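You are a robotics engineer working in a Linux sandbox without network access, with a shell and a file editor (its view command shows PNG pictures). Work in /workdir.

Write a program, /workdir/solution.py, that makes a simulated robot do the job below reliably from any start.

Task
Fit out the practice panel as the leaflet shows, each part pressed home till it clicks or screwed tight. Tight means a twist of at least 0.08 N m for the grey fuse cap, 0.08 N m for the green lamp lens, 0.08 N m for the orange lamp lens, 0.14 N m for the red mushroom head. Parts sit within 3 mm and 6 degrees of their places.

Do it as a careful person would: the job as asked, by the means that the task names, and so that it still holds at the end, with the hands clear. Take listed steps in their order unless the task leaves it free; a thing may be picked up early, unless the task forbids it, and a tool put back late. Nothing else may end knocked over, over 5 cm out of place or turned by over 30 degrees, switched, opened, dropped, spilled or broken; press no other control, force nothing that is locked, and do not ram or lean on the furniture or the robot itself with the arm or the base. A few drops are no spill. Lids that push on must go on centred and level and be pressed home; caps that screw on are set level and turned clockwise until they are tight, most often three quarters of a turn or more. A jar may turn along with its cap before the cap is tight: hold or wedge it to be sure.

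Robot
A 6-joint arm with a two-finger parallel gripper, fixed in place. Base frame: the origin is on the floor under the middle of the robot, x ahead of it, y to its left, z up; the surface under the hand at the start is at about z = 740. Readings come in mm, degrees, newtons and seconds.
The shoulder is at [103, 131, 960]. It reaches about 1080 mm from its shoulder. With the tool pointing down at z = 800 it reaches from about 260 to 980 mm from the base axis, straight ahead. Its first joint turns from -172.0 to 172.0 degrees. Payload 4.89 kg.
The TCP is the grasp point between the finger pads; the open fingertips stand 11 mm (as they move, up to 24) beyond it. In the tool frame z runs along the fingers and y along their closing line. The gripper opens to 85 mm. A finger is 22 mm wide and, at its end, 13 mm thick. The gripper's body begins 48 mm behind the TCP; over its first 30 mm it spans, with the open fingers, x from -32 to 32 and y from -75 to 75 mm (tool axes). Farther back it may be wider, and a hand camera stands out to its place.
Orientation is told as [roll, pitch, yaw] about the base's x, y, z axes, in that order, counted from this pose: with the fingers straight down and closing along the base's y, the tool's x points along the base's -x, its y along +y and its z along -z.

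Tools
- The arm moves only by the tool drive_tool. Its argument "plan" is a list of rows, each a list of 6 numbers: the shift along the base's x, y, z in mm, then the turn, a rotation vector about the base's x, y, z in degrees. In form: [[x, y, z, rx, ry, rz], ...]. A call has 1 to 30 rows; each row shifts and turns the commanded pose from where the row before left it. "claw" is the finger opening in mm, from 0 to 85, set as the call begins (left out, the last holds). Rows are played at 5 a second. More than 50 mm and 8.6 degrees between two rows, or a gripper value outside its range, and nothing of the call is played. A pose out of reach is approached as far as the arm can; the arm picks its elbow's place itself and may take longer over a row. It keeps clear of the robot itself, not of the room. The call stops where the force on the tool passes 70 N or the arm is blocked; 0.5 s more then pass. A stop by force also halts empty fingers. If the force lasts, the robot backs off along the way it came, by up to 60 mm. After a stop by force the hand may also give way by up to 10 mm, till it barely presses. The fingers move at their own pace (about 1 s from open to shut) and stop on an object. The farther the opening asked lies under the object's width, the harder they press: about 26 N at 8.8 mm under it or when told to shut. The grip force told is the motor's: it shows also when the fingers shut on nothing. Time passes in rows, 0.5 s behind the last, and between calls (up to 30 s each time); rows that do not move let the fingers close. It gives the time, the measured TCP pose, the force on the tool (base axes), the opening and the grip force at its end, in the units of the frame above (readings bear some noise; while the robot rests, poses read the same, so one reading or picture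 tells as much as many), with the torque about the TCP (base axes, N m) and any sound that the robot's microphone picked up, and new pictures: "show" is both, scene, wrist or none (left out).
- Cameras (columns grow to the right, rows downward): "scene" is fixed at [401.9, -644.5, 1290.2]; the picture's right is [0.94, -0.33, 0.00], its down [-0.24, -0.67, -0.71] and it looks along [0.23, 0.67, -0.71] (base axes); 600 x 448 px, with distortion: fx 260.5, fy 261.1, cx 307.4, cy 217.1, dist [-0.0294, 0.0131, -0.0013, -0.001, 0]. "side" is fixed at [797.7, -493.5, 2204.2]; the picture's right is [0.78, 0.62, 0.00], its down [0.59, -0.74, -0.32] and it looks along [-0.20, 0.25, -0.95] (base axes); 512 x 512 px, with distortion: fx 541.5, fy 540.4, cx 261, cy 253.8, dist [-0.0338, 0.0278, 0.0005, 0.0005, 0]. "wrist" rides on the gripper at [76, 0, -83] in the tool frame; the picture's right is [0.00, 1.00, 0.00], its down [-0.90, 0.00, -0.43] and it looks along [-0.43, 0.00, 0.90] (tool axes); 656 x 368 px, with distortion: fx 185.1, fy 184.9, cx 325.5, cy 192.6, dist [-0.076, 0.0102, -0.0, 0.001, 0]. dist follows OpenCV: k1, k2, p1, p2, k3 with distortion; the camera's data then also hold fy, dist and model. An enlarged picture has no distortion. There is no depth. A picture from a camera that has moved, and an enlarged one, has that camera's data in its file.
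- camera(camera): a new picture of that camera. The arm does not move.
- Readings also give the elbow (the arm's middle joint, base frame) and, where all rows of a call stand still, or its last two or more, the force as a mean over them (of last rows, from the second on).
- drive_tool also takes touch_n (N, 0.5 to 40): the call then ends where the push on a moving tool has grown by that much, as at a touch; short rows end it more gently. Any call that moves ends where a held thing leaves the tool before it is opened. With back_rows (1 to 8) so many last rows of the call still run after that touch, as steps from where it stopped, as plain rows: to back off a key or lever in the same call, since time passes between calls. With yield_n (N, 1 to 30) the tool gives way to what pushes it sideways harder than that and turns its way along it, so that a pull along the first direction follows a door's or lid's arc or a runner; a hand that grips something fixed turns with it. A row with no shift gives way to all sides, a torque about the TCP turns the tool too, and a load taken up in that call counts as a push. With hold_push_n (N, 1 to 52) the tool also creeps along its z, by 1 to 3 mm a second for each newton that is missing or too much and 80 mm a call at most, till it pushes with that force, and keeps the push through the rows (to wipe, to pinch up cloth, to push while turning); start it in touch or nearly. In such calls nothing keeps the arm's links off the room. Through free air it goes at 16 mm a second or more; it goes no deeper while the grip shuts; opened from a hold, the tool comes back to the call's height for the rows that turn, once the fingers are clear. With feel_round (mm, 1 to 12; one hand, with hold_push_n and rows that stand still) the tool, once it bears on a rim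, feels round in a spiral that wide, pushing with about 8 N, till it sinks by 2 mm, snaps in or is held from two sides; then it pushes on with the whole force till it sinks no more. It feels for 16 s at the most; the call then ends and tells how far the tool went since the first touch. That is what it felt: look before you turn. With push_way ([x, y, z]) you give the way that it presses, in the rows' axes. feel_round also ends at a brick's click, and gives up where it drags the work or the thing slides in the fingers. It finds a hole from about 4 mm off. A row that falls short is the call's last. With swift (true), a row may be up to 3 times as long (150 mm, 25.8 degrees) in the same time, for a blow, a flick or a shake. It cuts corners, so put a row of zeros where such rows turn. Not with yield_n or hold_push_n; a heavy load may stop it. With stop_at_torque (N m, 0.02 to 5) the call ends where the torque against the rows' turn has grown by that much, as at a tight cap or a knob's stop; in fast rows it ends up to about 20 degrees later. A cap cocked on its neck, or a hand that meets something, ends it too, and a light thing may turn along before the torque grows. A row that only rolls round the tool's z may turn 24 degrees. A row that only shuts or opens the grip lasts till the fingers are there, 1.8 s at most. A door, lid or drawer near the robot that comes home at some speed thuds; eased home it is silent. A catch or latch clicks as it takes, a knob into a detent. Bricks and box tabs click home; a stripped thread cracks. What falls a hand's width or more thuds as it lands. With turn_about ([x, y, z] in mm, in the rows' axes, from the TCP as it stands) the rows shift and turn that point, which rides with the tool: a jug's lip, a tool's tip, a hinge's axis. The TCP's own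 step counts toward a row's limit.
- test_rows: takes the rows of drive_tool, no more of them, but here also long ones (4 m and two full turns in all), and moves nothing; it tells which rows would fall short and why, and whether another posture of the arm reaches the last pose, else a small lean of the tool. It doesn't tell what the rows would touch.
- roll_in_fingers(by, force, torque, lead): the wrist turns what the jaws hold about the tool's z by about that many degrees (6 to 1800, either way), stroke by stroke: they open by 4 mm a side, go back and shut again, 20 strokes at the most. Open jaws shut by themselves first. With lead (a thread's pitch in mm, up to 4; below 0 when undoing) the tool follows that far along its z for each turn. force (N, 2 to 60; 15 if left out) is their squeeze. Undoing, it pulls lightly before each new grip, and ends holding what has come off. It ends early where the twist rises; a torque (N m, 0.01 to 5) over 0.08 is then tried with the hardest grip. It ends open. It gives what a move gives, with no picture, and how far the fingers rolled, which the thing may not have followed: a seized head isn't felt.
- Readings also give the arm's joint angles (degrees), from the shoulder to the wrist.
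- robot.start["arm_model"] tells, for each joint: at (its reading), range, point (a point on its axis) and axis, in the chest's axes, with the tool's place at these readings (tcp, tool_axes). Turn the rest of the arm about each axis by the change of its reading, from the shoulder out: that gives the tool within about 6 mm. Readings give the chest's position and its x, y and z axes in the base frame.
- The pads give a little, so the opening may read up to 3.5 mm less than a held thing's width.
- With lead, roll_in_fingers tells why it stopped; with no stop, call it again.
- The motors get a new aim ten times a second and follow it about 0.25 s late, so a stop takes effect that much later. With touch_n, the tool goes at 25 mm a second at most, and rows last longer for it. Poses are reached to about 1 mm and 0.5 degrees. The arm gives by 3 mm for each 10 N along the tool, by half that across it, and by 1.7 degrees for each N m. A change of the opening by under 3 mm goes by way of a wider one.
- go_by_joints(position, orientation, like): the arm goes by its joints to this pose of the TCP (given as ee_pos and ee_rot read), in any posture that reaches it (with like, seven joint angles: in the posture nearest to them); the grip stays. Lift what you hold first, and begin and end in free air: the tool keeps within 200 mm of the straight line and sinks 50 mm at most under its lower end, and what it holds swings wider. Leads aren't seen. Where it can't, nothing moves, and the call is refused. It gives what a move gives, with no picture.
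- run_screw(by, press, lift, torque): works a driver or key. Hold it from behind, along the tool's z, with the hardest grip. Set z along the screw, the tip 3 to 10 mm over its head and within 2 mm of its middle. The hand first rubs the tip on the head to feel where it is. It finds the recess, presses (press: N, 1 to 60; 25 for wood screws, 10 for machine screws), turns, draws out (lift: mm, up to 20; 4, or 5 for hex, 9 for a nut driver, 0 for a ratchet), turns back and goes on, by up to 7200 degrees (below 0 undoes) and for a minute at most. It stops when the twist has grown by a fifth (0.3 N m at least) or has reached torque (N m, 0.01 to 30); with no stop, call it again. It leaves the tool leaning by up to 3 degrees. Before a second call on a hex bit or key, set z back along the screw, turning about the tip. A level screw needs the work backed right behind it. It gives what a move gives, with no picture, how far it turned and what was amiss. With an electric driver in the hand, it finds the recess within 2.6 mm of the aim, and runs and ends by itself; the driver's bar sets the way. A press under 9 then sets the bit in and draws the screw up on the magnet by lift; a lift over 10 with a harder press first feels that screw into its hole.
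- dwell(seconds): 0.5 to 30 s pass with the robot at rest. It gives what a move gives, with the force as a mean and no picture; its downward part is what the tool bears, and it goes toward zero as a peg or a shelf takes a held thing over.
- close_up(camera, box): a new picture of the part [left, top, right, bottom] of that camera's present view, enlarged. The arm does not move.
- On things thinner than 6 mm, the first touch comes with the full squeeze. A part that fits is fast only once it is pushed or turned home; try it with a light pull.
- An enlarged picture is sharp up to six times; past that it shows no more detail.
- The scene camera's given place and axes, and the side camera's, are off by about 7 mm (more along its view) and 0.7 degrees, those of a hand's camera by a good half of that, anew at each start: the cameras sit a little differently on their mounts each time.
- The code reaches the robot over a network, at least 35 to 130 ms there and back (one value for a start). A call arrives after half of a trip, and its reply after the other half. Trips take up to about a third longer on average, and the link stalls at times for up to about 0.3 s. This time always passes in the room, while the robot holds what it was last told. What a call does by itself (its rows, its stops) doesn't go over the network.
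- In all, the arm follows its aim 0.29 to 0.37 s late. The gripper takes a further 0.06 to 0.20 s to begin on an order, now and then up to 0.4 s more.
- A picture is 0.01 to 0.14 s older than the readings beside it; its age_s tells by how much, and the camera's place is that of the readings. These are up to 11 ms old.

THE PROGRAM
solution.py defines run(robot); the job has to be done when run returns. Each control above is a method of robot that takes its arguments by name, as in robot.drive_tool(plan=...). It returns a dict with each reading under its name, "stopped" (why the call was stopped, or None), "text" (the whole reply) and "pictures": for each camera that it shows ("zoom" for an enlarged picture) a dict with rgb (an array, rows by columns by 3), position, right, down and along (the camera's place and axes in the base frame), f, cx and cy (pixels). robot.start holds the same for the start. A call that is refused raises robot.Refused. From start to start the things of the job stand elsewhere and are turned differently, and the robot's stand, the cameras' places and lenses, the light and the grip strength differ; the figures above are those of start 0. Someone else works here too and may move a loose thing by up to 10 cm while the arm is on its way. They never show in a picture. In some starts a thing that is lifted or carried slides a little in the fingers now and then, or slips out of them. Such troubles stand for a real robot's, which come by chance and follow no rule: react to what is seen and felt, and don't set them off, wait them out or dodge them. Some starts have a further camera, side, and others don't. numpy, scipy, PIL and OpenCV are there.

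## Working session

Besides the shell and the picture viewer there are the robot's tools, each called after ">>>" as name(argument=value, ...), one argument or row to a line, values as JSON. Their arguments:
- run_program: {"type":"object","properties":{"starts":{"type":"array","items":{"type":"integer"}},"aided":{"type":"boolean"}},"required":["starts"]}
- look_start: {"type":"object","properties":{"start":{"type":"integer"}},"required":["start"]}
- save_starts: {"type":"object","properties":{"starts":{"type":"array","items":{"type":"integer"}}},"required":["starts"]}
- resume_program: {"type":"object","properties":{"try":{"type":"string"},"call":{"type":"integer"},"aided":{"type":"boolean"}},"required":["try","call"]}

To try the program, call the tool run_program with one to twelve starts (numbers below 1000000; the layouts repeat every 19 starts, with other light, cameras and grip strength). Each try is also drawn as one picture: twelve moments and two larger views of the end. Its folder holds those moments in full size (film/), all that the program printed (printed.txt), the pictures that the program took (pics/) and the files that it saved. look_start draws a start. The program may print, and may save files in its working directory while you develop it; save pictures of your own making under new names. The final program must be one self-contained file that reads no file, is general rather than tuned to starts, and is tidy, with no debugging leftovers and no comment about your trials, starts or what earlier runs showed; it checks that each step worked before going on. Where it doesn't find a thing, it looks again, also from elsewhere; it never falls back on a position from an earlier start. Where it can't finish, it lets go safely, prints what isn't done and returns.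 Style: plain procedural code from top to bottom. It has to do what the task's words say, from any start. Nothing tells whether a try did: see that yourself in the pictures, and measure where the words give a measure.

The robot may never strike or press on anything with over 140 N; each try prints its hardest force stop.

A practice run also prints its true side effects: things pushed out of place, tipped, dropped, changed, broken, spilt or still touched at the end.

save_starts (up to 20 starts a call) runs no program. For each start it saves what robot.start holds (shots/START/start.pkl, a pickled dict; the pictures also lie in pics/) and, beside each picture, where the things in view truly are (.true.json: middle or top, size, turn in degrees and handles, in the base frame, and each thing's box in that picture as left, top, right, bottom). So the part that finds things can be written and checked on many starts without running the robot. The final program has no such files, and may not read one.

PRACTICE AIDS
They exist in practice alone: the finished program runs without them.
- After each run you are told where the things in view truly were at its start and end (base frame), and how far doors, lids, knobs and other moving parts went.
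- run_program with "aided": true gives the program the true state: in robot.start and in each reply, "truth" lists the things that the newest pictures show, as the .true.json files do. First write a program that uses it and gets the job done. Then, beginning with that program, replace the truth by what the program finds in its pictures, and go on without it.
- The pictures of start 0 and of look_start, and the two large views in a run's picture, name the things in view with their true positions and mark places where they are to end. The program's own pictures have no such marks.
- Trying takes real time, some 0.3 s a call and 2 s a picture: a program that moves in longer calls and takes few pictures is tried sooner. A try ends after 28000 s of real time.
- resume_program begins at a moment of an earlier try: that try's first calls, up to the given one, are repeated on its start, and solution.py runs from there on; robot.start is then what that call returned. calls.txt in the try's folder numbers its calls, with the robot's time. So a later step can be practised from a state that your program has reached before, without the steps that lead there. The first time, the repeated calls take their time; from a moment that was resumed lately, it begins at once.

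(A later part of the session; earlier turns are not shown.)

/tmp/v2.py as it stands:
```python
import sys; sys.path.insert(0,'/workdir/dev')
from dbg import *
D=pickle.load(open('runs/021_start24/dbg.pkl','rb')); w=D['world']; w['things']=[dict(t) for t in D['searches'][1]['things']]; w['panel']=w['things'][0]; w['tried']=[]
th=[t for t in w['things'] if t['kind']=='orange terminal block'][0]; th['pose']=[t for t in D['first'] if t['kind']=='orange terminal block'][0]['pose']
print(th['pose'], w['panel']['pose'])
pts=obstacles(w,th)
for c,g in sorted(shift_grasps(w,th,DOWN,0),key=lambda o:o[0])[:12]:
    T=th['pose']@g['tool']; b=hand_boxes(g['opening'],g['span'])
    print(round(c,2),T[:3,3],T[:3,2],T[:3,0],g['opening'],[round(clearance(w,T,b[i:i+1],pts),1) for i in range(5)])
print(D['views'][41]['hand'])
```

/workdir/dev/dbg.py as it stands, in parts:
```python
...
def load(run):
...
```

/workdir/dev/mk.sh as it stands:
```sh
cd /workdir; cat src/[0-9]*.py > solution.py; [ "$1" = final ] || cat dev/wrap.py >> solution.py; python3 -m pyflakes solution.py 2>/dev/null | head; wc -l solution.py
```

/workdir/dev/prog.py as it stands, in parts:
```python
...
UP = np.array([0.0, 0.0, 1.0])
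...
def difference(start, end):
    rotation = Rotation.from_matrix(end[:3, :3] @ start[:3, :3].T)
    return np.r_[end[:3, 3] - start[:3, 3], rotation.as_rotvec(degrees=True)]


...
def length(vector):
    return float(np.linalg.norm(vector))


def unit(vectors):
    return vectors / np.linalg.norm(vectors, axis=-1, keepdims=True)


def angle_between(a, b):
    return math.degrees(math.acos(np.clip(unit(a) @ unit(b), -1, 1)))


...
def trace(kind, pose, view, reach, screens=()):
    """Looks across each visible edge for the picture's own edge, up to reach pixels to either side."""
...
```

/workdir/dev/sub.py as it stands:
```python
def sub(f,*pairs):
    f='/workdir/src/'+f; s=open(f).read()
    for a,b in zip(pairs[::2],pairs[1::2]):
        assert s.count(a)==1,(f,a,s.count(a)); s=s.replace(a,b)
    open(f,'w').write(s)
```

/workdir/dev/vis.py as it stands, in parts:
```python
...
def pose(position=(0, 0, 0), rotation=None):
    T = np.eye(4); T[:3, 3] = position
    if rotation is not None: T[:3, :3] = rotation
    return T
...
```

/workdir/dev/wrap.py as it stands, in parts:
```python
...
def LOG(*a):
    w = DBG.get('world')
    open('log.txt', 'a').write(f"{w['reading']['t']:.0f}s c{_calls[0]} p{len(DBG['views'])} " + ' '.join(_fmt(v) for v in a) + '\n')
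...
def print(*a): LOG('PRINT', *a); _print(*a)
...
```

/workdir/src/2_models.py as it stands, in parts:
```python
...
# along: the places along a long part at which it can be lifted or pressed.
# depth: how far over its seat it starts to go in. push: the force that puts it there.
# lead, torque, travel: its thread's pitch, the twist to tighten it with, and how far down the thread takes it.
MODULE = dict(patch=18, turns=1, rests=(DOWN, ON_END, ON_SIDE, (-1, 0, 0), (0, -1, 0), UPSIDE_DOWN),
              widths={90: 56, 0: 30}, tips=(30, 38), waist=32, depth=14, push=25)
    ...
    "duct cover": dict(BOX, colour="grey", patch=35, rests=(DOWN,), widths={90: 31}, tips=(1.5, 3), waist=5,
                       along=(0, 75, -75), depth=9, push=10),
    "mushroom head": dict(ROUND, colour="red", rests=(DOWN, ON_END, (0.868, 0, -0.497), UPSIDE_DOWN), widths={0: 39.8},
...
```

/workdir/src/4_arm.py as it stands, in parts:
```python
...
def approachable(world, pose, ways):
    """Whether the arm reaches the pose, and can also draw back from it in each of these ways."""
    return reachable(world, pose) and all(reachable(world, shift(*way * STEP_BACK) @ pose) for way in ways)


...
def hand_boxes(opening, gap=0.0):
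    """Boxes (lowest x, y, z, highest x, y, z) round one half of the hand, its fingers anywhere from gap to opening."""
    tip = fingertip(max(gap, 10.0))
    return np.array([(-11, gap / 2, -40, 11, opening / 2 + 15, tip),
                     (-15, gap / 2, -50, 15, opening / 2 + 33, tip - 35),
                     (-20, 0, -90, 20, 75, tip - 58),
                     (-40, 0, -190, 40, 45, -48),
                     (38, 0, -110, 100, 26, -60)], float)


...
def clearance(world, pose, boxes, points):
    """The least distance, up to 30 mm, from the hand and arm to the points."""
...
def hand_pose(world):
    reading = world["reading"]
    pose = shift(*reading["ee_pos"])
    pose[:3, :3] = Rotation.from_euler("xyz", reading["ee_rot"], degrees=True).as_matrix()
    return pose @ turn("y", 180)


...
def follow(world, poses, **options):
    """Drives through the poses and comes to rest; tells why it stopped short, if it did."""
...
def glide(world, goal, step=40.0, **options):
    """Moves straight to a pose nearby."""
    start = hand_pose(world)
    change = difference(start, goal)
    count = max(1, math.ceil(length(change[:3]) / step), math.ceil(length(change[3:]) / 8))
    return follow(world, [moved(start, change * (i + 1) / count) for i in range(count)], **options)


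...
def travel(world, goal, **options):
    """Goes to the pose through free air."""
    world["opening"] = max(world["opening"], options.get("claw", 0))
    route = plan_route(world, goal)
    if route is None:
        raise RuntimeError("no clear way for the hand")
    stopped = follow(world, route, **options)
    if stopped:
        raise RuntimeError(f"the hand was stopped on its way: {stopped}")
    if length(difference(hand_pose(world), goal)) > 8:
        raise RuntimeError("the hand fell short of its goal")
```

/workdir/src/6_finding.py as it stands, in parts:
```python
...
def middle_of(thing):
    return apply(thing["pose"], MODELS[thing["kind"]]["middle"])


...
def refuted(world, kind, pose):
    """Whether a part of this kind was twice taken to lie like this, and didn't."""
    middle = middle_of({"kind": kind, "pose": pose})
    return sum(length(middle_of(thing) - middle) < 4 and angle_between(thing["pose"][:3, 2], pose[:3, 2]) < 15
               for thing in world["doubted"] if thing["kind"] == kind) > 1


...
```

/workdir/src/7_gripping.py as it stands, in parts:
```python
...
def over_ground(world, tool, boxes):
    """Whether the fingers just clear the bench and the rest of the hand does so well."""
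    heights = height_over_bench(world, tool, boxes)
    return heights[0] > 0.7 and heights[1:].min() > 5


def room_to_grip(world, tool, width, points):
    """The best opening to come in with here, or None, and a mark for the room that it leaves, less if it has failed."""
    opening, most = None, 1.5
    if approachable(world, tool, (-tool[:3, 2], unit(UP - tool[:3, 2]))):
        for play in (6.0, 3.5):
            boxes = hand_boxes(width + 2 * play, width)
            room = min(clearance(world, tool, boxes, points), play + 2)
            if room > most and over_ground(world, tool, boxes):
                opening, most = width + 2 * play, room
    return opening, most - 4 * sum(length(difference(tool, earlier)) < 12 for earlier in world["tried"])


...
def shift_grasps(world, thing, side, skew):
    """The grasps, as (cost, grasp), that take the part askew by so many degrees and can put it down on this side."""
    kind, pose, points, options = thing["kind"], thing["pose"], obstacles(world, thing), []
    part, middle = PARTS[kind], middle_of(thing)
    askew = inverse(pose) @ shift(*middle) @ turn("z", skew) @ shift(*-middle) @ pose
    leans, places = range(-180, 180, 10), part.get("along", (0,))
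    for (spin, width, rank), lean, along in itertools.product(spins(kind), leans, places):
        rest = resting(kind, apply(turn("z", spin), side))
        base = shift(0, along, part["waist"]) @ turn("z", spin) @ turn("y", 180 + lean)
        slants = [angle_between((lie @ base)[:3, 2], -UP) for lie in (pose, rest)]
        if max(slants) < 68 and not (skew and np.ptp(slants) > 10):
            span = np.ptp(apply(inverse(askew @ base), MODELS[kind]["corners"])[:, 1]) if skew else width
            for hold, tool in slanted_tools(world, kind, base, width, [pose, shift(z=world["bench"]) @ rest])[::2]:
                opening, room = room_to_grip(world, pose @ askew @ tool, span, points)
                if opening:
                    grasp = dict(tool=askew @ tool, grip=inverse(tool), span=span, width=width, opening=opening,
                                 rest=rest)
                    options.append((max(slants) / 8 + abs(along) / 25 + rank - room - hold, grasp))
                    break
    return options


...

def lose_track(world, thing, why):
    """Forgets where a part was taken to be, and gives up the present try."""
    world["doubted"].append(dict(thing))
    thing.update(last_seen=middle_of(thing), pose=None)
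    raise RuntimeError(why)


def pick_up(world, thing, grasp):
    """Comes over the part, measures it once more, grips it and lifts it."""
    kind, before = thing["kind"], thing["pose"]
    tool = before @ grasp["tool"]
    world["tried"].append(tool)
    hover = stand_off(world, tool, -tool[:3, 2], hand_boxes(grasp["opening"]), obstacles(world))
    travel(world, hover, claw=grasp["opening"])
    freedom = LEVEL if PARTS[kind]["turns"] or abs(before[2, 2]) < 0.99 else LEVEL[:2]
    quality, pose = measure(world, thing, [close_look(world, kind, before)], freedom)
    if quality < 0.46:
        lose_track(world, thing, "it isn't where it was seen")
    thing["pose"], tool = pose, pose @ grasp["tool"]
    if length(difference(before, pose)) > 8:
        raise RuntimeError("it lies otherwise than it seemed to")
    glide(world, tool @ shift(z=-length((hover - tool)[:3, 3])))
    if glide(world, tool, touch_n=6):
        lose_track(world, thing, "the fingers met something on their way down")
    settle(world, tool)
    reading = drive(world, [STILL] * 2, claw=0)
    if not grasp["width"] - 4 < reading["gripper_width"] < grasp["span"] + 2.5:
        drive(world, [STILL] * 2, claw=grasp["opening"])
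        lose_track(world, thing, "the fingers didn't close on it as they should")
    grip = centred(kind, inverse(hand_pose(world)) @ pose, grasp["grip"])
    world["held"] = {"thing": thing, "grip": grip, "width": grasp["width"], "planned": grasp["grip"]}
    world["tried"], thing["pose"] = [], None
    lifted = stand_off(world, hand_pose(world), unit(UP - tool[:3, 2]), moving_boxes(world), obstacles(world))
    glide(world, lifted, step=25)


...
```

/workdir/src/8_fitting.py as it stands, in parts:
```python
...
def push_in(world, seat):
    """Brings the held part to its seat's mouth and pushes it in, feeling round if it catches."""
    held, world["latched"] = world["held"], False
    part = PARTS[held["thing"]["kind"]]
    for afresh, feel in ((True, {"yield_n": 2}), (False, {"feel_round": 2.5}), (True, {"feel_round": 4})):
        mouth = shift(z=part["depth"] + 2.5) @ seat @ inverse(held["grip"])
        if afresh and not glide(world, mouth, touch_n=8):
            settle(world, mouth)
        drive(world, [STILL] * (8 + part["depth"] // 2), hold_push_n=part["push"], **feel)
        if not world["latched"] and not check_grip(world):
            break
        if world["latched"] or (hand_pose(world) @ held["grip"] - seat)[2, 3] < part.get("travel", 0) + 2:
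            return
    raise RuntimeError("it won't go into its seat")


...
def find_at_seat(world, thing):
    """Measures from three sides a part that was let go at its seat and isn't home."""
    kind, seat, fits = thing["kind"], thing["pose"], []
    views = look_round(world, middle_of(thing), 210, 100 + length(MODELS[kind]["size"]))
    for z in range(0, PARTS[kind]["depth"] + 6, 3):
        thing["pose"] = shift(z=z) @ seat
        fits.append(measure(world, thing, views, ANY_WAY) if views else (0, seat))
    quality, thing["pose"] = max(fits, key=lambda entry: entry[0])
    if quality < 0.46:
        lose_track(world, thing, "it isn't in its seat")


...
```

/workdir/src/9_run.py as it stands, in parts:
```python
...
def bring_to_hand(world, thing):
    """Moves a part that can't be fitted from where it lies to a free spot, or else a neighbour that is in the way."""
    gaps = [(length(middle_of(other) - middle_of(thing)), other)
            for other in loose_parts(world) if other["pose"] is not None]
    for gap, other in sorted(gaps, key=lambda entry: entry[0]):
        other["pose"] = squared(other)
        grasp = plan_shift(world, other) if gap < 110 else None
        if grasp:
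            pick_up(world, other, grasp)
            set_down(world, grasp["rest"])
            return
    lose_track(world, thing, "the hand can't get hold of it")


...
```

```bash
cd /workdir; cat > /tmp/e3.py <<'EOF'
import sys; sys.path.insert(0,'/workdir/dev')
from sub import sub
sub('4_arm.py',
'''                     (-15, gap / 2, -50, 15, opening / 2 + 33, tip - 35),
''','''                     (-15, gap / 2, -50, 15, opening / 2 + 33, tip - 35),
                     (-20, gap / 2, -50, 20, opening / 2 + 15, tip - 38),
''',
'''    stopped = follow(world, route, **options)
    if stopped:
''','''    stopped = follow(world, route, **options)
    if not stopped and 8 < length(difference(hand_pose(world), goal)) < 30:
        stopped = glide(world, goal)
    if stopped:
''')
sub('2_models.py',
'''along=(0, 75, -75), depth=9, push=10),''','''along=(0, 75, -75), depth=9, push=10, slack=4.5),''',
'''# depth: how far over its seat it starts to go in. push: the force that puts it there.
''','''# depth: how far over its seat it starts to go in. push: the force that puts it there.
# slack: how far over its seat it may seem to be once it is in, if that is more than 2.
''')
sub('8_fitting.py',
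'''        if world["latched"] or (hand_pose(world) @ held["grip"] - seat)[2, 3] < part.get("travel", 0) + 2:
''','''        height = (hand_pose(world) @ held["grip"] - seat)[2, 3]
        if world["latched"] or height < part.get("travel", 0) + part.get("slack", 2):
''',
'''lose_track(world, thing, "it isn't in its seat")''','''lose_track(world, thing, quality, "it isn't in its seat")''')
sub('6_finding.py',
'''    """Whether a part of this kind was twice taken to lie like this, and didn't."""
    middle = middle_of({"kind": kind, "pose": pose})
    return sum(length(middle_of(thing) - middle) < 4 and angle_between(thing["pose"][:3, 2], pose[:3, 2]) < 15
               for thing in world["doubted"] if thing["kind"] == kind) > 1
''','''    """Whether taking a part of this kind to lie like this has come to nothing too often."""
    middle = middle_of({"kind": kind, "pose": pose})
    return sum(thing["doubt"] for thing in world["doubted"] if thing["kind"] == kind
               and length(middle_of(thing) - middle) < 4 and angle_between(thing["pose"][:3, 2], pose[:3, 2]) < 15) > 1
''')
sub('7_gripping.py',
'''def room_to_grip(world, tool, width, points):
    """The best opening to come in with here, or None, and a mark for the room that it leaves, less if it has failed."""
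    opening, most = None, 1.5
    if approachable(world, tool, (-tool[:3, 2], unit(UP - tool[:3, 2]))):
        for play in (6.0, 3.5):
            boxes = hand_boxes(width + 2 * play, width)
            room = min(clearance(world, tool, boxes, points), play + 2)
            if room > most and over_ground(world, tool, boxes):
                opening, most = width + 2 * play, room
    return opening, most - 4 * sum(length(difference(tool, earlier)) < 12 for earlier in world["tried"])
''','''def failures_at(world, tool):
    """How often a grasp has just failed with the fingers at this pose, either way round."""
    return sum(length((tool - earlier)[:3, 3]) < 2.5 and abs(tool[:3, :3].T @ earlier[:3, :3]).trace() > 2.98
               for earlier in world["tried"])


def room_to_grip(world, tool, width, points):
    """The best opening to come in with at this pose, or None, and a mark of up to 7 for the room that it leaves."""
    opening, most = None, 1.5
    if approachable(world, tool, (-tool[:3, 2], unit(UP - tool[:3, 2]))):
        for play in (6.0, 3.5):
            boxes = hand_boxes(width + 2 * play, width)
            room = min(clearance(world, tool, boxes, points), play + 2) - 2 * failures_at(world, tool)
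            if room > most and over_ground(world, tool, boxes):
                opening, most = width + 2 * play, room
    return opening, most - 8 / most
''',
'''                    options.append((max(slants) / 8 + abs(along) / 25 + rank - room - hold, grasp))
                    break
''','''                    options.append((max(slants) / 8 + abs(along) / 25 + rank - room - hold, grasp))
                if room > 2:
                    break
''',
'''def lose_track(world, thing, why):
    """Forgets where a part was taken to be, and gives up the present try."""
    world["doubted"].append(dict(thing))
''','''def lose_track(world, thing, quality, why):
    """Forgets where a part was seen, doubting it the more the worse it was seen, and gives up the present try."""
    world["doubted"].append(dict(thing, doubt=1 - quality))
''',
'''lose_track(world, thing, "it isn't where it was seen")''','''lose_track(world, thing, quality, "it isn't where it was seen")''',
'''    if glide(world, tool, touch_n=6):
        lose_track(world, thing, "the fingers met something on their way down")
''','''    if glide(world, tool, touch_n=6) and length((hand_pose(world) - tool)[:3, 3]) > 2.5:
        lose_track(world, thing, quality, "the fingers met something on their way down")
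''',
'''lose_track(world, thing, "the fingers didn't''','''lose_track(world, thing, quality, "the fingers didn't''')
sub('9_run.py','''lose_track(world, thing, "the hand can't''','''lose_track(world, thing, 0.4, "the hand can't''')
EOF
python3 /tmp/e3.py; cat >> dev/wrap.py <<'EOF'
@_around
def _follow(f, w, poses, **k):
    r = f(w, poses, **k)
    if poses and not r and length(difference(hand_pose(w), poses[-1])) > 5: LOG('short', len(poses), difference(hand_pose(w), poses[-1]), w['reading']['joint angles'], w['reading']['text'][:300])
    if r and 'touch_n' in k and poses: LOG('touch', difference(hand_pose(w), poses[-1]))
    return r
EOF
sed -i 's/range(5)/range(6)/' /tmp/v2.py; python3 /tmp/v2.py | sed 's/np.float64//g'; python3 - <<'EOF'
import pickle; s=pickle.load(open('/workdir/shots/0/start.pkl','rb')); print(s.keys())
EOF
(timeout 550 python3 dev/t7.py 021_start19 021_start20 021_start21 021_start22 021_start23 021_start24 014_start11 014_start8 014_start9 > /tmp/a.txt 2>&1 &  timeout 550 python3 dev/t7.py 016_start6 016_start7 016_start12 016_start13 019_start10 019_start14 019_start15 019_start16 019_start17 019_start18 > /tmp/b.txt 2>&1; wait); cat /tmp/a.txt /tmp/b.txt
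```

```text
[[  0.99  -0.12   0.   728.14]
 [  0.12   0.99   0.     7.84]
 [  0.     0.     1.   740.12]
 [  0.     0.     0.     1.  ]] [[  1.    -0.     0.   613.01]
 [  0.     1.     0.    80.01]
 [  0.     0.     1.   740.12]
 [  0.     0.     0.     1.  ]]
-6.4 [736.06   8.8  766.84] [-0.17 -0.02 -0.98] [-0.98 -0.12  0.17] 24.0 [(5.2), (10.2), (7.9), (9.6), (23.5), (30.0)]
-5.59 [737.44   8.96 774.72] [-0.17 -0.02 -0.98] [ 0.98  0.12 -0.17] 29.0 [(5.3), (10.8), (8.5), (17.3), (30.0), (30.0)]
-4.85 [736.58   8.86 768.07] [-0. -0. -1.] [ 0.99  0.12 -0.  ] 24.0 [(7.5), (7.8), (5.0), (6.5), (20.4), (30.0)]
-4.85 [736.58   8.86 777.57] [ 0.  0. -1.] [-0.99 -0.12 -0.  ] 24.0 [(7.5), (7.8), (5.0), (16.0), (29.9), (30.0)]
-4.36 [739.83   9.25 770.93] [-0.34 -0.04 -0.94] [-0.93 -0.11  0.34] 24.0 [(4.6), (16.0), (14.7), (20.9), (30.0), (30.0)]
-4.29 [733.13   8.44 767.36] [-0.17 -0.02 -0.98] [ 0.98  0.12 -0.17] 29.0 [(2.2), (7.2), (4.9), (9.0), (23.5), (30.0)]
-4.29 [733.65   8.51 770.32] [-0.17 -0.02 -0.98] [ 0.98  0.12 -0.17] 29.0 [(2.2), (7.6), (5.0), (12.0), (26.5), (30.0)]
-4.04 [740.51   9.33 772.81] [-0.34 -0.04 -0.94] [ 0.93  0.11 -0.34] 29.0 [(5.1), (16.4), (14.7), (22.7), (30.0), (30.0)]
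-3.46 [734.09   8.56 768.07] [ 0.  0. -1.] [-0.99 -0.12 -0.  ] 24.0 [(5.0), (5.3), (2.6), (6.5), (20.4), (30.0)]
-3.46 [734.09   8.56 771.07] [ 0.  0. -1.] [-0.99 -0.12 -0.  ] 24.0 [(5.0), (5.3), (2.6), (9.5), (23.4), (30.0)]
-3.46 [734.09   8.56 774.07] [ 0.  0. -1.] [-0.99 -0.12 -0.  ] 24.0 [(5.0), (5.3), (2.6), (12.5), (26.4), (30.0)]
-3.26 [738.81   9.13 768.11] [-0.34 -0.04 -0.94] [-0.93 -0.11  0.34] 24.0 [(3.8), (15.3), (13.5), (18.3), (30.0), (30.0)]
[[  0.99   0.12  -0.   733.3 ]
 [  0.12  -0.99   0.     3.9 ]
 [ -0.    -0.    -1.   842.4 ]
 [  0.     0.     0.     1.  ]]
dict_keys(['stopped', 'text', 't', 'ee_pos', 'ee_rot', 'force', 'ft_torque', 'gripper_width', 'finger_force', 'joint angles', 'elbow', 'chest position', 'chest axes', 'pictures', 'arm_model'])
== 021_start19
   green terminal block  shift span 30.0 slant 10/10 2.1
   orange lens  shift span 30.0 slant 10/10 6.2
== 021_start20
   relay  shift span 28.0 slant 10/10 1.3
== 021_start21
   processor module  shift span 56.0 slant 40/40 2.9
   relay  shift span 28.0 slant 30/60 1.0
== 021_start22
   orange terminal block  shift span 19.6 slant 0/0 shift span 19.6 slant 50/40 1.4
   fuse cap  shift span 25.8 slant 10/10 4.5
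== 021_start23
   relay  shift span 21.0 slant 30/60 0.8
   green lens  shift span 30.0 slant 10/10 9.1
== 021_start24
   input module  shift span 56.0 slant 10/10 0.7
   orange terminal block  shift span 17.0 slant 10/10 6.0
== 014_start11
   orange terminal block  shift span 19.6 slant 0/0 shift span 19.6 slant 50/40 1.6
   relay  shift span 21.0 slant 20/20 0.9
   mushroom head  shift span 39.8 slant 10/10 5.1
== 014_start8
== 014_start9
   relay  shift span 32.2 slant 50/50 2.2
   fuse  shift span 9.8 slant 0/0 40.6
   fuse cap  shift span 25.8 slant 10/10 5.0
   fuse cap  shift span 25.8 slant 10/10 6.5
== 016_start6
== 016_start7
   input module  shift span 56.0 slant 10/10 1.0
== 016_start12
   orange lens  shift span 30.0 slant 10/10 7.7
== 016_start13
   relay NONE 
   relay  shift span 28.0 slant 20/20 8.3
== 019_start10
== 019_start14
== 019_start15
   green terminal block  shift span 17.0 slant 0/0 5.8
== 019_start16
   processor module  shift span 56.0 slant 10/10 1.2
   duct cover  shift span 31.0 slant 30/30 0.9
== 019_start17
== 019_start18
```

```bash
cd /workdir; sh dev/mk.sh; python3 -c "import solution"
```

```text
1752 solution.py
```

>>> run_program(
  starts=[43,25,27,28,30,31],
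)

```text
start 43: the program ran to its end; ended at 1248 s after 462 calls; force stops 0; side effects: none; picture: runs/022_start43/film.png
truly, at the start (base frame, mm): white fuse middle [516.0, -173.0, 759.0], turned -95.0 degrees; white fuse middle [810.0, -94.0, 759.0], turned 146.0 degrees; black power module middle [756.0, 478.0, 769.0], turned -141.0 degrees; white processor module middle [749.0, 304.0, 769.0], turned -115.0 degrees; blue input module middle [908.0, 428.0, 772.0], turned -111.0 degrees; red output module middle [570.0, 409.0, 772.0], turned 119.0 degrees; green terminal block middle [889.0, -330.0, 752.0], turned 140.0 degrees; orange terminal block middle [728.0, 8.0, 752.0], turned 97.0 degrees; clear relay middle [807.0, -239.0, 760.0], turned 175.0 degrees; clear relay middle [583.0, -174.0, 760.0], turned -35.0 degrees; clear relay middle [520.0, -268.0, 760.0], turned 13.0 degrees; grey fuse cap middle [791.0, 20.0, 754.0], turned 166.0 degrees; grey fuse cap middle [474.0, -62.0, 754.0], turned -91.0 degrees; green lamp lens middle [505.0, -217.0, 751.0], turned 16.0 degrees; orange lamp lens middle [817.0, -365.0, 751.0], turned 155.0 degrees; red mushroom head middle [584.0, -285.0, 754.0], turned 82.0 degrees
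truly, at the end (base frame, mm): white fuse middle [549.0, 240.0, 789.0], turned -65.0 degrees; white fuse middle [548.0, 175.0, 789.0], turned 161.0 degrees; black power module middle [628.0, 245.0, 799.0], turned -90.0 degrees; white processor module middle [628.0, 195.0, 799.0], turned -90.0 degrees; blue input module middle [628.0, 145.0, 802.0], turned -90.0 degrees; red output module middle [628.0, 95.0, 802.0], turned -90.0 degrees; green terminal block middle [620.0, 145.0, 838.0], turned -90.0 degrees; orange terminal block middle [620.0, 95.0, 838.0], turned -90.0 degrees; clear relay middle [633.0, -70.0, 806.0], turned 90.0 degrees; clear relay middle [633.0, 30.0, 806.0], turned -90.0 degrees; clear relay middle [633.0, -20.0, 806.0], turned 90.0 degrees; grey fuse cap middle [548.0, 175.0, 799.0], turned -87.0 degrees; grey fuse cap middle [548.0, 240.0, 799.0], turned 24.0 degrees; green lamp lens middle [548.0, 95.0, 790.0], turned 117.0 degrees; orange lamp lens middle [548.0, 25.0, 790.0], turned -99.0 degrees; red mushroom head middle [548.0, -65.0, 804.0], turned -170.0 degrees
All parts are fitted.
real 1444 cpu 133 pics 77

start 25: the program ran to its end; ended at 1257 s after 451 calls; force stops 0; side effects: none; picture: runs/022_start25/film.png
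truly, at the start (base frame, mm): white fuse middle [585.0, -194.0, 765.0], turned -69.0 degrees; white fuse middle [415.0, -137.0, 759.0], turned 165.0 degrees; black power module middle [371.0, 237.0, 769.0], turned 36.0 degrees; white processor module middle [481.0, 638.0, 769.0], turned -143.0 degrees; blue input module middle [627.0, 404.0, 772.0], turned 83.0 degrees; red output module middle [441.0, 527.0, 772.0], turned 51.0 degrees; green terminal block middle [760.0, -114.0, 752.0], turned -133.0 degrees; orange terminal block middle [496.0, -336.0, 752.0], turned -151.0 degrees; clear relay middle [666.0, 32.0, 760.0], turned 36.0 degrees; clear relay middle [717.0, 59.0, 760.0], turned 64.0 degrees; clear relay middle [667.0, -30.0, 760.0], turned 76.0 degrees; grey fuse cap middle [424.0, -407.0, 754.0], turned -66.0 degrees; grey fuse cap middle [602.0, -404.0, 754.0], turned 31.0 degrees; green lamp lens middle [460.0, -200.0, 751.0], turned 4.0 degrees; orange lamp lens middle [383.0, -242.0, 751.0], turned -60.0 degrees; red mushroom head middle [741.0, -330.0, 754.0], turned 20.0 degrees
truly, at the end (base frame, mm): white fuse middle [449.0, 225.0, 789.0], turned -24.0 degrees; black power module middle [528.0, 295.0, 799.0], turned -90.0 degrees; white processor module middle [528.0, 245.0, 799.0], turned -90.0 degrees; blue input module middle [528.0, 195.0, 802.0], turned -90.0 degrees; red output module middle [528.0, 145.0, 802.0], turned -90.0 degrees; green terminal block middle [520.0, 194.0, 838.0], turned -90.0 degrees; orange terminal block middle [520.0, 145.0, 838.0], turned -90.0 degrees; clear relay middle [534.0, 80.0, 806.0], turned -90.0 degrees; clear relay middle [533.0, -20.0, 806.0], turned -90.0 degrees; clear relay middle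 [533.0, 30.0, 806.0], turned 90.0 degrees; grey fuse cap middle [448.0, 290.0, 799.0], turned 93.0 degrees; grey fuse cap middle [448.0, 225.0, 799.0], turned 169.0 degrees; green lamp lens middle [448.0, 145.0, 790.0], turned 102.0 degrees; orange lamp lens middle [448.0, 75.0, 790.0], turned 80.0 degrees; red mushroom head middle [448.0, -15.0, 804.0], turned 112.0 degrees; grey duct lid middle [596.0, 45.0, 795.0], turned 90.0 degrees
fuse: it won't go into its seat
All parts are fitted.
real 1531 cpu 122 pics 74

start 27: the program ran to its end; ended at 1227 s after 442 calls; force stops 0; side effects: none; picture: runs/022_start27/film.png
truly, at the start (base frame, mm): white fuse middle [717.0, -438.0, 759.0], turned 28.0 degrees; white fuse middle [505.0, -204.0, 759.0], turned 120.0 degrees; black power module middle [716.0, 426.0, 769.0], turned -168.0 degrees; white processor module middle [607.0, 319.0, 769.0], turned 73.0 degrees; blue input module middle [789.0, 163.0, 772.0], turned 30.0 degrees; red output module middle [528.0, 360.0, 772.0], turned 150.0 degrees; green terminal block middle [519.0, -353.0, 752.0], turned 41.0 degrees; orange terminal block middle [594.0, -340.0, 752.0], turned 49.0 degrees; clear relay middle [814.0, -163.0, 760.0], turned 30.0 degrees; clear relay middle [870.0, -294.0, 760.0], turned 147.0 degrees; clear relay middle [709.0, -322.0, 766.0], turned 146.0 degrees; grey fuse cap middle [809.0, -212.0, 754.0], turned 177.0 degrees; grey fuse cap middle [582.0, -394.0, 754.0], turned -38.0 degrees; green lamp lens middle [550.0, -476.0, 751.0], turned 26.0 degrees; orange lamp lens middle [546.0, -286.0, 751.0], turned 38.0 degrees; red mushroom head middle [482.0, -116.0, 754.0], turned 86.0 degrees
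truly, at the end (base frame, mm): white fuse middle [548.0, 125.0, 789.0], turned 73.0 degrees; white fuse middle [548.0, 190.0, 789.0], turned -165.0 degrees; black power module middle [628.0, 195.0, 799.0], turned -90.0 degrees; white processor module middle [628.0, 145.0, 799.0], turned -90.0 degrees; blue input module middle [628.0, 95.0, 802.0], turned -90.0 degrees; red output module middle [628.0, 45.0, 802.0], turned -90.0 degrees; green terminal block middle [620.0, 95.0, 838.0], turned 90.0 degrees; orange terminal block middle [620.0, 45.0, 838.0], turned 90.0 degrees; clear relay middle [633.0, -20.0, 806.0], turned 90.0 degrees; clear relay middle [633.0, -120.0, 806.0], turned 90.0 degrees; clear relay middle [634.0, -70.0, 806.0], turned 90.0 degrees; grey fuse cap middle [548.0, 190.0, 799.0], turned -57.0 degrees; grey fuse cap middle [548.0, 125.0, 799.0], turned 89.0 degrees; green lamp lens middle [548.0, 45.0, 790.0], turned 139.0 degrees; orange lamp lens middle [548.0, -25.0, 790.0], turned 154.0 degrees; red mushroom head middle [548.0, -115.0, 804.0], turned 143.0 degrees
processor module: it isn't where it was seen
All parts are fitted.
real 1405 cpu 122 pics 78

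start 28: the program ran to its end; ended at 1363 s after 494 calls; force stops 0; side effects: none; picture: runs/022_start28/film.png
truly, at the start (base frame, mm): white fuse middle [879.0, -226.0, 759.0], turned -80.0 degrees; white fuse middle [609.0, -234.0, 759.0], turned -110.0 degrees; black power module middle [873.0, 328.0, 769.0], turned -19.0 degrees; white processor module middle [846.0, 235.0, 769.0], turned -149.0 degrees; blue input module middle [691.0, 408.0, 772.0], turned 146.0 degrees; red output module middle [591.0, 246.0, 772.0], turned -167.0 degrees; green terminal block middle [553.0, -160.0, 752.0], turned 101.0 degrees; orange terminal block middle [655.0, -374.0, 752.0], turned 169.0 degrees; clear relay middle [614.0, -282.0, 760.0], turned 169.0 degrees; clear relay middle [917.0, -95.0, 760.0], turned 112.0 degrees; clear relay middle [1063.0, -367.0, 760.0], turned 12.0 degrees; grey fuse cap middle [954.0, -317.0, 754.0], turned 137.0 degrees; grey fuse cap middle [868.0, -480.0, 754.0], turned 113.0 degrees; green lamp lens middle [558.0, -26.0, 751.0], turned 180.0 degrees; orange lamp lens middle [660.0, -529.0, 751.0], turned -88.0 degrees; red mushroom head middle [781.0, -559.0, 754.0], turned -167.0 degrees
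truly, at the end (base frame, mm): white fuse middle [648.0, 140.0, 789.0], turned -26.0 degrees; black power module middle [728.0, 145.0, 799.0], turned -90.0 degrees; white processor module middle [728.0, 95.0, 799.0], turned -90.0 degrees; blue input module middle [728.0, 45.0, 802.0], turned -90.0 degrees; red output module middle [728.0, -5.0, 802.0], turned -90.0 degrees; green terminal block middle [720.0, 45.0, 838.0], turned 90.0 degrees; orange terminal block middle [720.0, -5.0, 838.0], turned 90.0 degrees; clear relay middle [733.0, -120.0, 806.0], turned 90.0 degrees; clear relay middle [733.0, -70.0, 806.0], turned 90.0 degrees; clear relay middle [733.0, -170.0, 806.0], turned -90.0 degrees; grey fuse cap middle [648.0, 140.0, 799.0], turned -129.0 degrees; grey fuse cap middle [648.0, 75.0, 799.0], turned -84.0 degrees; green lamp lens middle [648.0, -5.0, 790.0], turned -114.0 degrees; orange lamp lens middle [648.0, -75.0, 790.0], turned 24.0 degrees; red mushroom head middle [648.0, -165.0, 804.0], turned -64.0 degrees; grey duct lid middle [796.0, -105.0, 795.0], turned -90.0 degrees
relay: it lies otherwise than it seemed to
All parts are fitted.
real 1547 cpu 171 pics 80

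start 30: the program ran to its end; ended at 1407 s after 491 calls; force stops 0; side effects: none; picture: runs/022_start30/film.png
truly, at the start (base frame, mm): white fuse middle [614.0, -439.0, 759.0], turned 86.0 degrees; white fuse middle [770.0, -429.0, 759.0], turned 152.0 degrees; black power module middle [626.0, 307.0, 769.0], turned 11.0 degrees; white processor module middle [897.0, 301.0, 769.0], turned 6.0 degrees; blue input module middle [670.0, 520.0, 772.0], turned 180.0 degrees; red output module middle [581.0, 145.0, 772.0], turned -168.0 degrees; green terminal block middle [638.0, -270.0, 752.0], turned -78.0 degrees; orange terminal block middle [897.0, -343.0, 748.0], turned 141.0 degrees; clear relay middle [1008.0, -310.0, 760.0], turned 93.0 degrees; clear relay middle [783.0, -214.0, 760.0], turned 98.0 degrees; clear relay middle [741.0, -327.0, 766.0], turned 67.0 degrees; grey fuse cap middle [579.0, -178.0, 754.0], turned -65.0 degrees; grey fuse cap middle [917.0, -251.0, 754.0], turned 72.0 degrees; green lamp lens middle [837.0, -154.0, 751.0], turned -62.0 degrees; orange lamp lens middle [684.0, -328.0, 751.0], turned 168.0 degrees; red mushroom head middle [864.0, -473.0, 754.0], turned 41.0 degrees
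truly, at the end (base frame, mm): white fuse middle [648.0, 190.0, 789.0], turned 131.0 degrees; white fuse middle [648.0, 124.0, 789.0], turned -164.0 degrees; black power module middle [728.0, 195.0, 799.0], turned -90.0 degrees; white processor module middle [728.0, 145.0, 799.0], turned -90.0 degrees; blue input module middle [728.0, 95.0, 802.0], turned -90.0 degrees; red output module middle [728.0, 45.0, 802.0], turned -90.0 degrees; green terminal block middle [720.0, 95.0, 838.0], turned -90.0 degrees; orange terminal block middle [720.0, 45.0, 838.0], turned 90.0 degrees; clear relay middle [733.0, -120.0, 806.0], turned 90.0 degrees; clear relay middle [733.0, -20.0, 806.0], turned 90.0 degrees; clear relay middle [733.0, -70.0, 806.0], turned 90.0 degrees; grey fuse cap middle [648.0, 190.0, 799.0], turned 30.0 degrees; grey fuse cap middle [648.0, 125.0, 799.0], turned -126.0 degrees; green lamp lens middle [648.0, 45.0, 790.0], turned 5.0 degrees; orange lamp lens middle [648.0, -25.0, 790.0], turned -82.0 degrees; red mushroom head middle [648.0, -115.0, 804.0], turned 107.0 degrees
All parts are fitted.
real 1577 cpu 136 pics 81

start 31: the program ran to its end; ended at 1278 s after 444 calls; force stops 0; side effects: none; picture: runs/022_start31/film.png
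truly, at the start (base frame, mm): white fuse middle [655.0, 126.0, 759.0], turned 108.0 degrees; white fuse middle [493.0, -107.0, 759.0], turned 110.0 degrees; black power module middle [402.0, 518.0, 769.0], turned -9.0 degrees; white processor module middle [394.0, 622.0, 769.0], turned 169.0 degrees; blue input module middle [534.0, 586.0, 772.0], turned -175.0 degrees; red output module middle [367.0, 251.0, 772.0], turned 165.0 degrees; green terminal block middle [673.0, 206.0, 752.0], turned 33.0 degrees; orange terminal block middle [719.0, -162.0, 752.0], turned -69.0 degrees; clear relay middle [695.0, -7.0, 760.0], turned 46.0 degrees; clear relay middle [691.0, -309.0, 760.0], turned -110.0 degrees; clear relay middle [665.0, 53.0, 760.0], turned 112.0 degrees; grey fuse cap middle [396.0, -182.0, 754.0], turned 92.0 degrees; grey fuse cap middle [772.0, -185.0, 754.0], turned 81.0 degrees; green lamp lens middle [484.0, -219.0, 751.0], turned 56.0 degrees; orange lamp lens middle [363.0, 47.0, 751.0], turned -157.0 degrees; red mushroom head middle [441.0, -95.0, 754.0], turned 158.0 degrees
truly, at the end (base frame, mm): white fuse middle [448.0, 340.0, 789.0], turned 138.0 degrees; white fuse middle [449.0, 275.0, 789.0], turned 154.0 degrees; black power module middle [528.0, 345.0, 799.0], turned -90.0 degrees; white processor module middle [528.0, 295.0, 799.0], turned -90.0 degrees; blue input module middle [528.0, 245.0, 802.0], turned -90.0 degrees; red output module middle [528.0, 195.0, 802.0], turned -90.0 degrees; green terminal block middle [520.0, 245.0, 838.0], turned 90.0 degrees; orange terminal block middle [520.0, 195.0, 838.0], turned 90.0 degrees; clear relay middle [533.0, 80.0, 806.0], turned -90.0 degrees; clear relay middle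 [533.0, 30.0, 806.0], turned -90.0 degrees; clear relay middle [533.0, 130.0, 806.0], turned 90.0 degrees; grey fuse cap middle [448.0, 340.0, 799.0], turned -105.0 degrees; grey fuse cap middle [448.0, 275.0, 799.0], turned -143.0 degrees; green lamp lens middle [448.0, 195.0, 790.0], turned 157.0 degrees; orange lamp lens middle [448.0, 125.0, 790.0], turned -81.0 degrees; red mushroom head middle [448.0, 35.0, 804.0], turned -103.0 degrees
All parts are fitted.
real 1523 cpu 127 pics 73
```

```bash
cd /workdir; ls runs/022_start25; for s in 25 28; do echo == $s; grep -B12 -A8 "PRINT [a-z]" runs/022_start$s/log.txt | cut -c1-220; done; grep -h "short\|touch" runs/022*/log.txt | cut -c1-300
```

```text
calls.txt
dbg.pkl
film
film.png
log.txt
pics
printed.txt
solution.py
== 25
ft_torque: [-0.01, 0.0, 0.01]
gripper_width: 0.2
finger_force: 33.0
joint angles: [-9.8, 18.0, 0.0, 115.3, 133.6, 90.2, 80.3]
elbow: [190.5, -14.6, 1363.9]
joints allow a turn ab
514s c234 p47 grasp fuse [414.11 -136.04 759.37] [0.00 0.00 1.00] 9.80 9.80 21.80 0.00
517s c236 p48 measure 1 fuse 0.69 [0.48 -0.31 0.00 0.00 0.00 0.00]
526s c242 p48 shut 9.70 41.20 [0.20 -0.50 1.50]
533s c245 p49 grip True [0.77 0.82] [0.00 0.00 0.00]
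540s c250 p49 push {'hold_push_n': 5, 'yield_n': 2} [448.13 290.72 770.07] [-0.60 -0.50 4.20]
545s c251 p50 grip False [0.64 0.85] [-4.24 6.44 1.51]
545s c251 p50 PRINT fuse: it won't go into its seat
551s c254 p51 grip True [0.65 0.80] [0.00 0.00 0.00]
558s c256 p51 release [700.55 400.42 740.37] [-0.05 -0.21 -4.79] False
561s c258 p51 grasp fuse [700.55 400.42 759.37] [0.00 0.00 1.00] 9.80 9.80 21.80 0.00
562s c260 p52 measure 1 fuse 0.72 [-4.94 -1.66 0.00 0.00 0.00 0.00]
571s c266 p52 shut 10.10 41.30 [-0.60 0.30 0.10]
578s c269 p53 grip True [0.76 0.81] [0.00 -0.33 0.00]
585s c274 p53 push {'hold_push_n': 5, 'yield_n': 2} [448.23 289.84 770.60] [-0.20 -0.50 3.10]
590s c275 p54 grip True [0.73 0.62] [0.00 0.00 0.00]
== 28
joint angles: [-21.4, 33.3, 0.0, 87.0, 119.6, 90.0, 68.4]
elbow: [280.7, -81.8, 1314.1]
joints allow a turn ab
436s c197 p43 shift relay [1062.28 -367.92 760.70] [0.00 0.00 1.00] 32.25 28 44.25 50.00
443s c199 p44 measure 1 relay 0.74 [0.43 0.17 0.00 0.00 0.00 -0.56]
453s c205 p44 shut 31.80 31.50 [0.10 0.30 0.10]
461s c208 p45 grip True [0.27 0.30] [0.00 0.00 0.00]
464s c210 p45   ! drive_tool stopped in row 12: the force on the tool changed by as much as was asked; the commanded pose now lies on the r None [791.40 294.20 777.40] [-0.40 -0.30 1.00] 31.80
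467s c210 p45 touch [0.54 1.14 -5.10 0.11 -0.06 -0.22]
467s c210 p45 release [799.46 298.86 740.20] [-0.06 -0.04 0.08] True
470s c212 p45 grasp relay [799.46 298.86 760.70] [0.00 0.00 1.00] 28 28 40.00 0.00
477s c214 p46 measure 1 relay 0.71 [0.33 0.21 0.00 0.00 0.00 12.41]
477s c214 p46 PRINT relay: it lies otherwise than it seemed to
477s c214 p46 grasp relay [799.79 299.07 760.70] [0.00 0.00 1.00] 28 28 40.00 0.00
479s c216 p47 measure 1 relay 0.76 [-0.00 -0.08 0.00 0.00 0.00 0.49]
488s c222 p47 shut 27.90 32.10 [0.10 0.50 1.50]
497s c225 p48 grip True [0.61 0.60] [0.00 0.00 0.00]
505s c230 p48   ! drive_tool None snap [733.50 -170.60 825.00] [-0.80 0.60 24.10] 27.90
505s c230 p48 push {'hold_push_n': 25, 'yield_n': 2} [733.64 -170.64 785.50] [-0.80 0.60 24.10]
508s c230 p48 release [733.14 -170.17 785.20] [0.50 -0.46 0.30] True
511s c232 p48 short 2 [2.19 0.69 9.80 -0.40 -0.30 -0.00] [-25.60 34.30 0.00 85.30 119.30 89.60 64.30] t: 511.2
44s c17 p8 short 15 [2.95 2.46 -3.50 -0.25 -0.09 -0.10] [-69.40 25.00 0.00 68.90 70.20 74.20 -71.10] t: 43.5
98s c47 p23 short 7 [-1.08 -5.03 -0.78 -0.09 0.04 -0.06] [16.70 39.20 0.00 53.60 104.20 115.60 10.70] t: 98.4
176s c70 p28 short 2 [2.61 1.51 11.80 0.30 -0.60 0.00] [18.30 18.10 0.00 110.50 127.60 90.30 108.30] t: 175.8
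214s c88 p30 short 2 [0.61 1.70 10.00 0.40 -0.70 0.00] [12.80 15.90 0.00 114.80 129.80 90.20 -77.20] t: 213.6
250s c104 p32 short 2 [1.04 0.86 8.30 -0.20 -0.40 0.00] [7.30 11.50 0.00 117.70 128.90 90.00 97.70] t: 250.3
255s c105 p32 short 18 [2.47 3.04 3.13 -0.23 0.19 -0.05] [42.20 29.80 0.00 95.40 125.40 89.90 -8.40] t: 255.2
291s c122 p34 short 2 [-0.80 2.39 10.80 -0.20 -0.50 0.00] [1.10 9.90 0.00 120.10 129.50 90.10 91.20] t: 291.1
326s c140 p36 short 2 [0.68 -2.54 4.90 0.50 -0.10 -0.00] [7.70 9.50 0.00 117.70 127.00 90.20 -82.00] t: 326.1
392s c174 p40 short 2 [1.50 0.84 9.80 0.30 -0.70 0.01] [-6.30 10.70 0.00 122.90 133.00 90.70 83.70] t: 392.1
426s c192 p42 short 2 [2.11 -1.08 9.70 -0.20 -0.50 0.00] [-12.50 8.70 0.00 123.00 130.90 90.30 -12.70] t: 425.6
461s c210 p44 short 2 [1.11 0.40 8.60 -0.10 -0.40 -0.00] [-19.00 8.50 0.00 122.90 130.70 90.10 70.90] t: 461.4
503s c229 p47 short 2 [1.30 -1.49 4.60 -0.20 -0.20 0.00] [-9.50 16.50 0.00 113.70 130.00 90.10 80.60] t: 503.0
514s c234 p47 short 2 [1.49 1.56 14.50 -0.00 -0.10 0.00] [-9.80 18.00 0.00 115.30 133.60 90.20 80.30] t: 513.8
178s c72 p29 short 2 [1.81 -0.10 8.80 0.00 0.00 0.00] [6.00 23.10 0.00 103.40 126.70 90.00 -83.80] t: 178.3
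231s c98 p35 short 2 [1.94 -0.80 9.40 -0.10 -0.50 -0.00] [1.20 21.80 0.00 105.40 126.80 89.90 91.70] t: 230.9
269s c115 p37 short 2 [2.44 -0.20 7.70 -0.10 -0.50 -0.00] [-4.00 20.40 0.00 107.30 127.40 90.00 86.20] t: 269.4
307s c133 p39 short 2 [0.54 -0.33 7.80 -0.00 -0.50 -0.00] [-9.10 19.80 0.00 107.90 127.40 90.00 -99.00] t: 307.2
342s c149 p41 short 2 [1.18 0.20 5.20 0.00 0.00 0.00] [-4.00 17.60 0.00 107.00 124.50 90.00 86.20] t: 342.3
375s c167 p43 short 2 [0.64 -0.56 6.00 0.00 -0.50 -0.00] [-9.30 17.00 0.00 107.90 124.60 89.90 80.70] t: 374.6
542s c250 p55 short 2 [0.54 0.08 15.60 -0.10 -0.20 0.00] [-17.10 29.60 0.00 97.20 126.80 90.00 72.60] t: 542.0
185s c71 p29 short 2 [1.39 -0.31 12.70 -0.10 -0.70 -0.00] [0.80 33.70 0.00 87.50 120.60 89.70 91.20] t: 185.4
224s c89 p31 short 2 [2.90 1.00 11.00 -0.00 -0.70 -0.00] [-3.60 32.40 0.00 89.40 121.10 89.90 -93.10] t: 223.9
264s c107 p33 short 2 [2.60 -0.19 10.70 -0.10 -0.70 -0.00] [-7.90 30.80 0.00 89.60 119.60 89.70 -97.80] t: 264.3
302s c125 p35 short 2 [1.57 0.24 12.80 -0.10 -0.70 -0.00] [-12.10 30.90 0.00 89.80 120.10 89.90 -102.00] t: 301.7
338s c143 p37 short 2 [0.12 0.02 6.60 0.00 0.10 0.00] [-7.90 28.80 0.00 90.50 119.40 89.90 82.50] t: 337.6
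372s c161 p39 short 2 [1.70 -0.42 6.30 -0.10 -0.40 0.00] [-12.10 28.60 0.00 90.40 118.60 90.10 77.80] t: 371.8
403s c179 p41 short 2 [3.89 -0.60 11.80 -0.10 -0.70 0.00] [-17.30 32.10 0.00 89.00 120.60 90.10 72.70] t: 403.3
436s c197 p43 short 2 [1.70 -0.51 11.30 -0.10 -0.70 -0.00] [-21.40 33.30 0.00 87.00 119.60 90.00 68.40] t: 436.2
467s c210 p45 touch [0.54 1.14 -5.10 0.11 -0.06 -0.22]
511s c232 p48 short 2 [2.19 0.69 9.80 -0.40 -0.30 -0.00] [-25.60 34.30 0.00 85.30 119.30 89.60 64.30] t: 511.2
557s c256 p51 short 2 [-0.12 0.18 17.40 -0.10 -0.20 0.00] [-18.40 42.20 0.00 75.40 117.30 90.10 71.60] t: 556.9
613s c269 p53 touch [0.76 1.09 -6.09 0.63 -0.09 -0.30]
716s c323 p63 touch [-0.09 0.11 -5.00 -0.00 0.00 -0.00]
857s c365 p68 touch [-0.01 -0.21 -5.10 0.18 0.13 -0.17]
193s c73 p29 short 2 [1.79 0.41 11.90 0.30 -0.40 0.00] [5.40 35.00 0.00 85.30 120.10 90.50 95.60] t: 193.0
234s c91 p31 short 2 [1.10 -0.01 11.70 -0.10 -0.40 -0.10] [0.70 33.60 0.00 87.60 120.80 89.70 90.90] t: 233.7
272s c107 p33 short 2 [0.40 -0.34 11.20 0.30 -0.30 0.00] [-3.20 31.70 0.00 88.40 119.80 90.50 -93.30] t: 271.6
312s c125 p35 short 2 [2.60 -1.32 12.60 -0.00 -0.50 -0.00] [-7.90 31.30 0.00 90.20 121.10 89.50 -98.00] t: 311.5
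350s c143 p37 short 2 [1.14 0.22 6.30 0.00 0.00 0.00] [-3.40 29.20 0.00 89.60 119.00 89.90 86.80] t: 350.1
380s c156 p39 touch [-1.30 0.09 -4.80 -0.29 0.12 0.20]
414s c171 p41 touch [-0.67 0.17 -4.99 0.18 -0.01 0.03]
448s c187 p43 short 2 [1.24 0.36 7.60 0.00 0.00 0.00] [-7.80 28.60 0.00 90.80 119.70 90.20 82.30] t: 448.4
502s c213 p47 short 2 [0.16 0.15 16.00 0.10 -0.40 0.00] [-13.00 31.70 0.00 89.10 120.80 90.30 76.40] t: 501.9
511s c217 p47 short 2 [0.75 -0.54 21.70 -0.10 -0.20 -0.00] [-13.40 32.00 0.00 89.40 121.40 89.60 76.10] t: 510.7
544s c235 p49 short 2 [1.12 0.39 11.50 -0.10 -0.70 0.01] [-17.20 33.10 0.00 88.90 121.50 90.60 72.80] t: 543.8
578s c249 p51 touch [0.46 -0.08 -3.86 -0.16 0.16 -0.27]
619s c268 p53 short 2 [1.60 -0.28 12.90 -0.10 -0.70 0.00] [-21.20 33.30 0.00 87.20 120.10 90.50 68.90] t: 618.7
994s c391 p72 touch [-0.00 0.22 -5.10 -0.09 -0.03 -0.32]
170s c72 p29 short 2 [2.30 0.59 10.50 0.30 -0.50 -0.00] [23.00 21.70 0.00 106.60 127.80 89.90 113.10] t: 169.9
209s c90 p31 short 2 [3.08 0.40 10.20 0.30 -0.50 0.00] [18.30 18.30 0.00 111.60 129.80 90.30 -71.70] t: 209.4
250s c108 p33 short 2 [1.34 0.67 8.90 0.20 -0.40 -0.00] [13.00 14.10 0.00 114.40 128.30 90.10 -76.80] t: 250.3
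291s c126 p35 short 2 [-0.46 -0.20 11.20 0.30 -0.50 0.00] [7.30 12.00 0.00 117.60 129.30 90.30 -82.70] t: 291.2
327s c144 p37 short 2 [1.20 0.24 5.90 0.00 0.00 0.00] [13.00 11.80 0.00 114.80 126.80 89.80 -77.00] t: 326.6
367s c162 p39 short 2 [1.00 -1.62 6.20 0.00 0.00 0.00] [7.60 9.30 0.00 117.90 127.30 90.10 -82.50] t: 367.1
400s c180 p41 short 2 [2.20 0.60 8.70 0.00 0.00 0.00] [-0.60 10.10 0.00 121.30 131.40 89.90 -0.60] t: 400.3
436s c198 p43 short 2 [2.01 -1.01 9.10 0.30 -0.50 0.00] [-6.40 9.20 0.00 122.10 130.70 90.20 83.80] t: 436.1
471s c216 p45 short 2 [1.40 -0.19 11.30 0.20 -0.40 0.00] [-12.40 8.70 0.00 123.30 131.80 90.50 77.40] t: 471.0
516s c235 p48 short 2 [1.00 -1.50 4.90 0.20 -0.40 0.00] [-3.90 17.60 0.00 112.30 129.60 90.30 86.20] t: 516.3
999s c375 p67 touch [0.66 -0.76 -4.29 0.12 0.26 -0.03]
179s c73 p30 short 2 [1.40 -0.39 10.90 0.30 -0.40 0.00] [11.00 26.20 0.00 99.60 125.20 90.30 -79.20] t: 178.6
213s c91 p32 short 2 [1.90 1.09 8.80 0.20 -0.40 -0.00] [5.90 23.80 0.00 103.20 126.50 89.90 -84.10] t: 212.6
239s c104 p34 touch [0.45 0.91 -5.35 0.29 0.05 0.05]
278s c124 p36 short 2 [1.83 -0.27 12.30 0.20 -0.40 0.00] [1.30 21.30 0.00 104.70 125.50 90.30 -88.60] t: 277.7
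318s c142 p38 short 2 [2.41 0.91 11.70 -0.10 -0.70 -0.10] [-4.00 21.30 0.00 107.10 127.50 90.20 -94.10] t: 318.0
354s c159 p40 short 2 [1.92 0.64 6.70 -0.10 -0.40 0.00] [1.10 18.90 0.00 105.30 123.90 90.20 -88.90] t: 354.1
387s c172 p42 touch [0.53 -0.80 -5.20 0.10 0.20 -0.02]
427s c192 p44 short 2 [1.22 -0.12 5.90 -0.20 -0.60 -0.00] [-4.10 17.70 0.00 106.80 124.10 89.90 85.80] t: 426.6
459s c210 p46 short 2 [2.41 0.11 9.10 -0.10 -0.60 0.00] [-10.40 20.50 0.00 107.00 126.80 90.30 79.70] t: 458.8
491s c228 p48 short 2 [0.69 -0.19 11.60 -0.10 -0.30 -0.00] [-15.40 20.40 0.00 107.50 127.70 90.20 -15.50] t: 491.3
578s c272 p54 short 2 [0.32 -0.88 16.90 -0.10 -0.20 -0.00] [-12.70 29.40 0.00 97.70 127.00 89.80 77.40] t: 578.1
```

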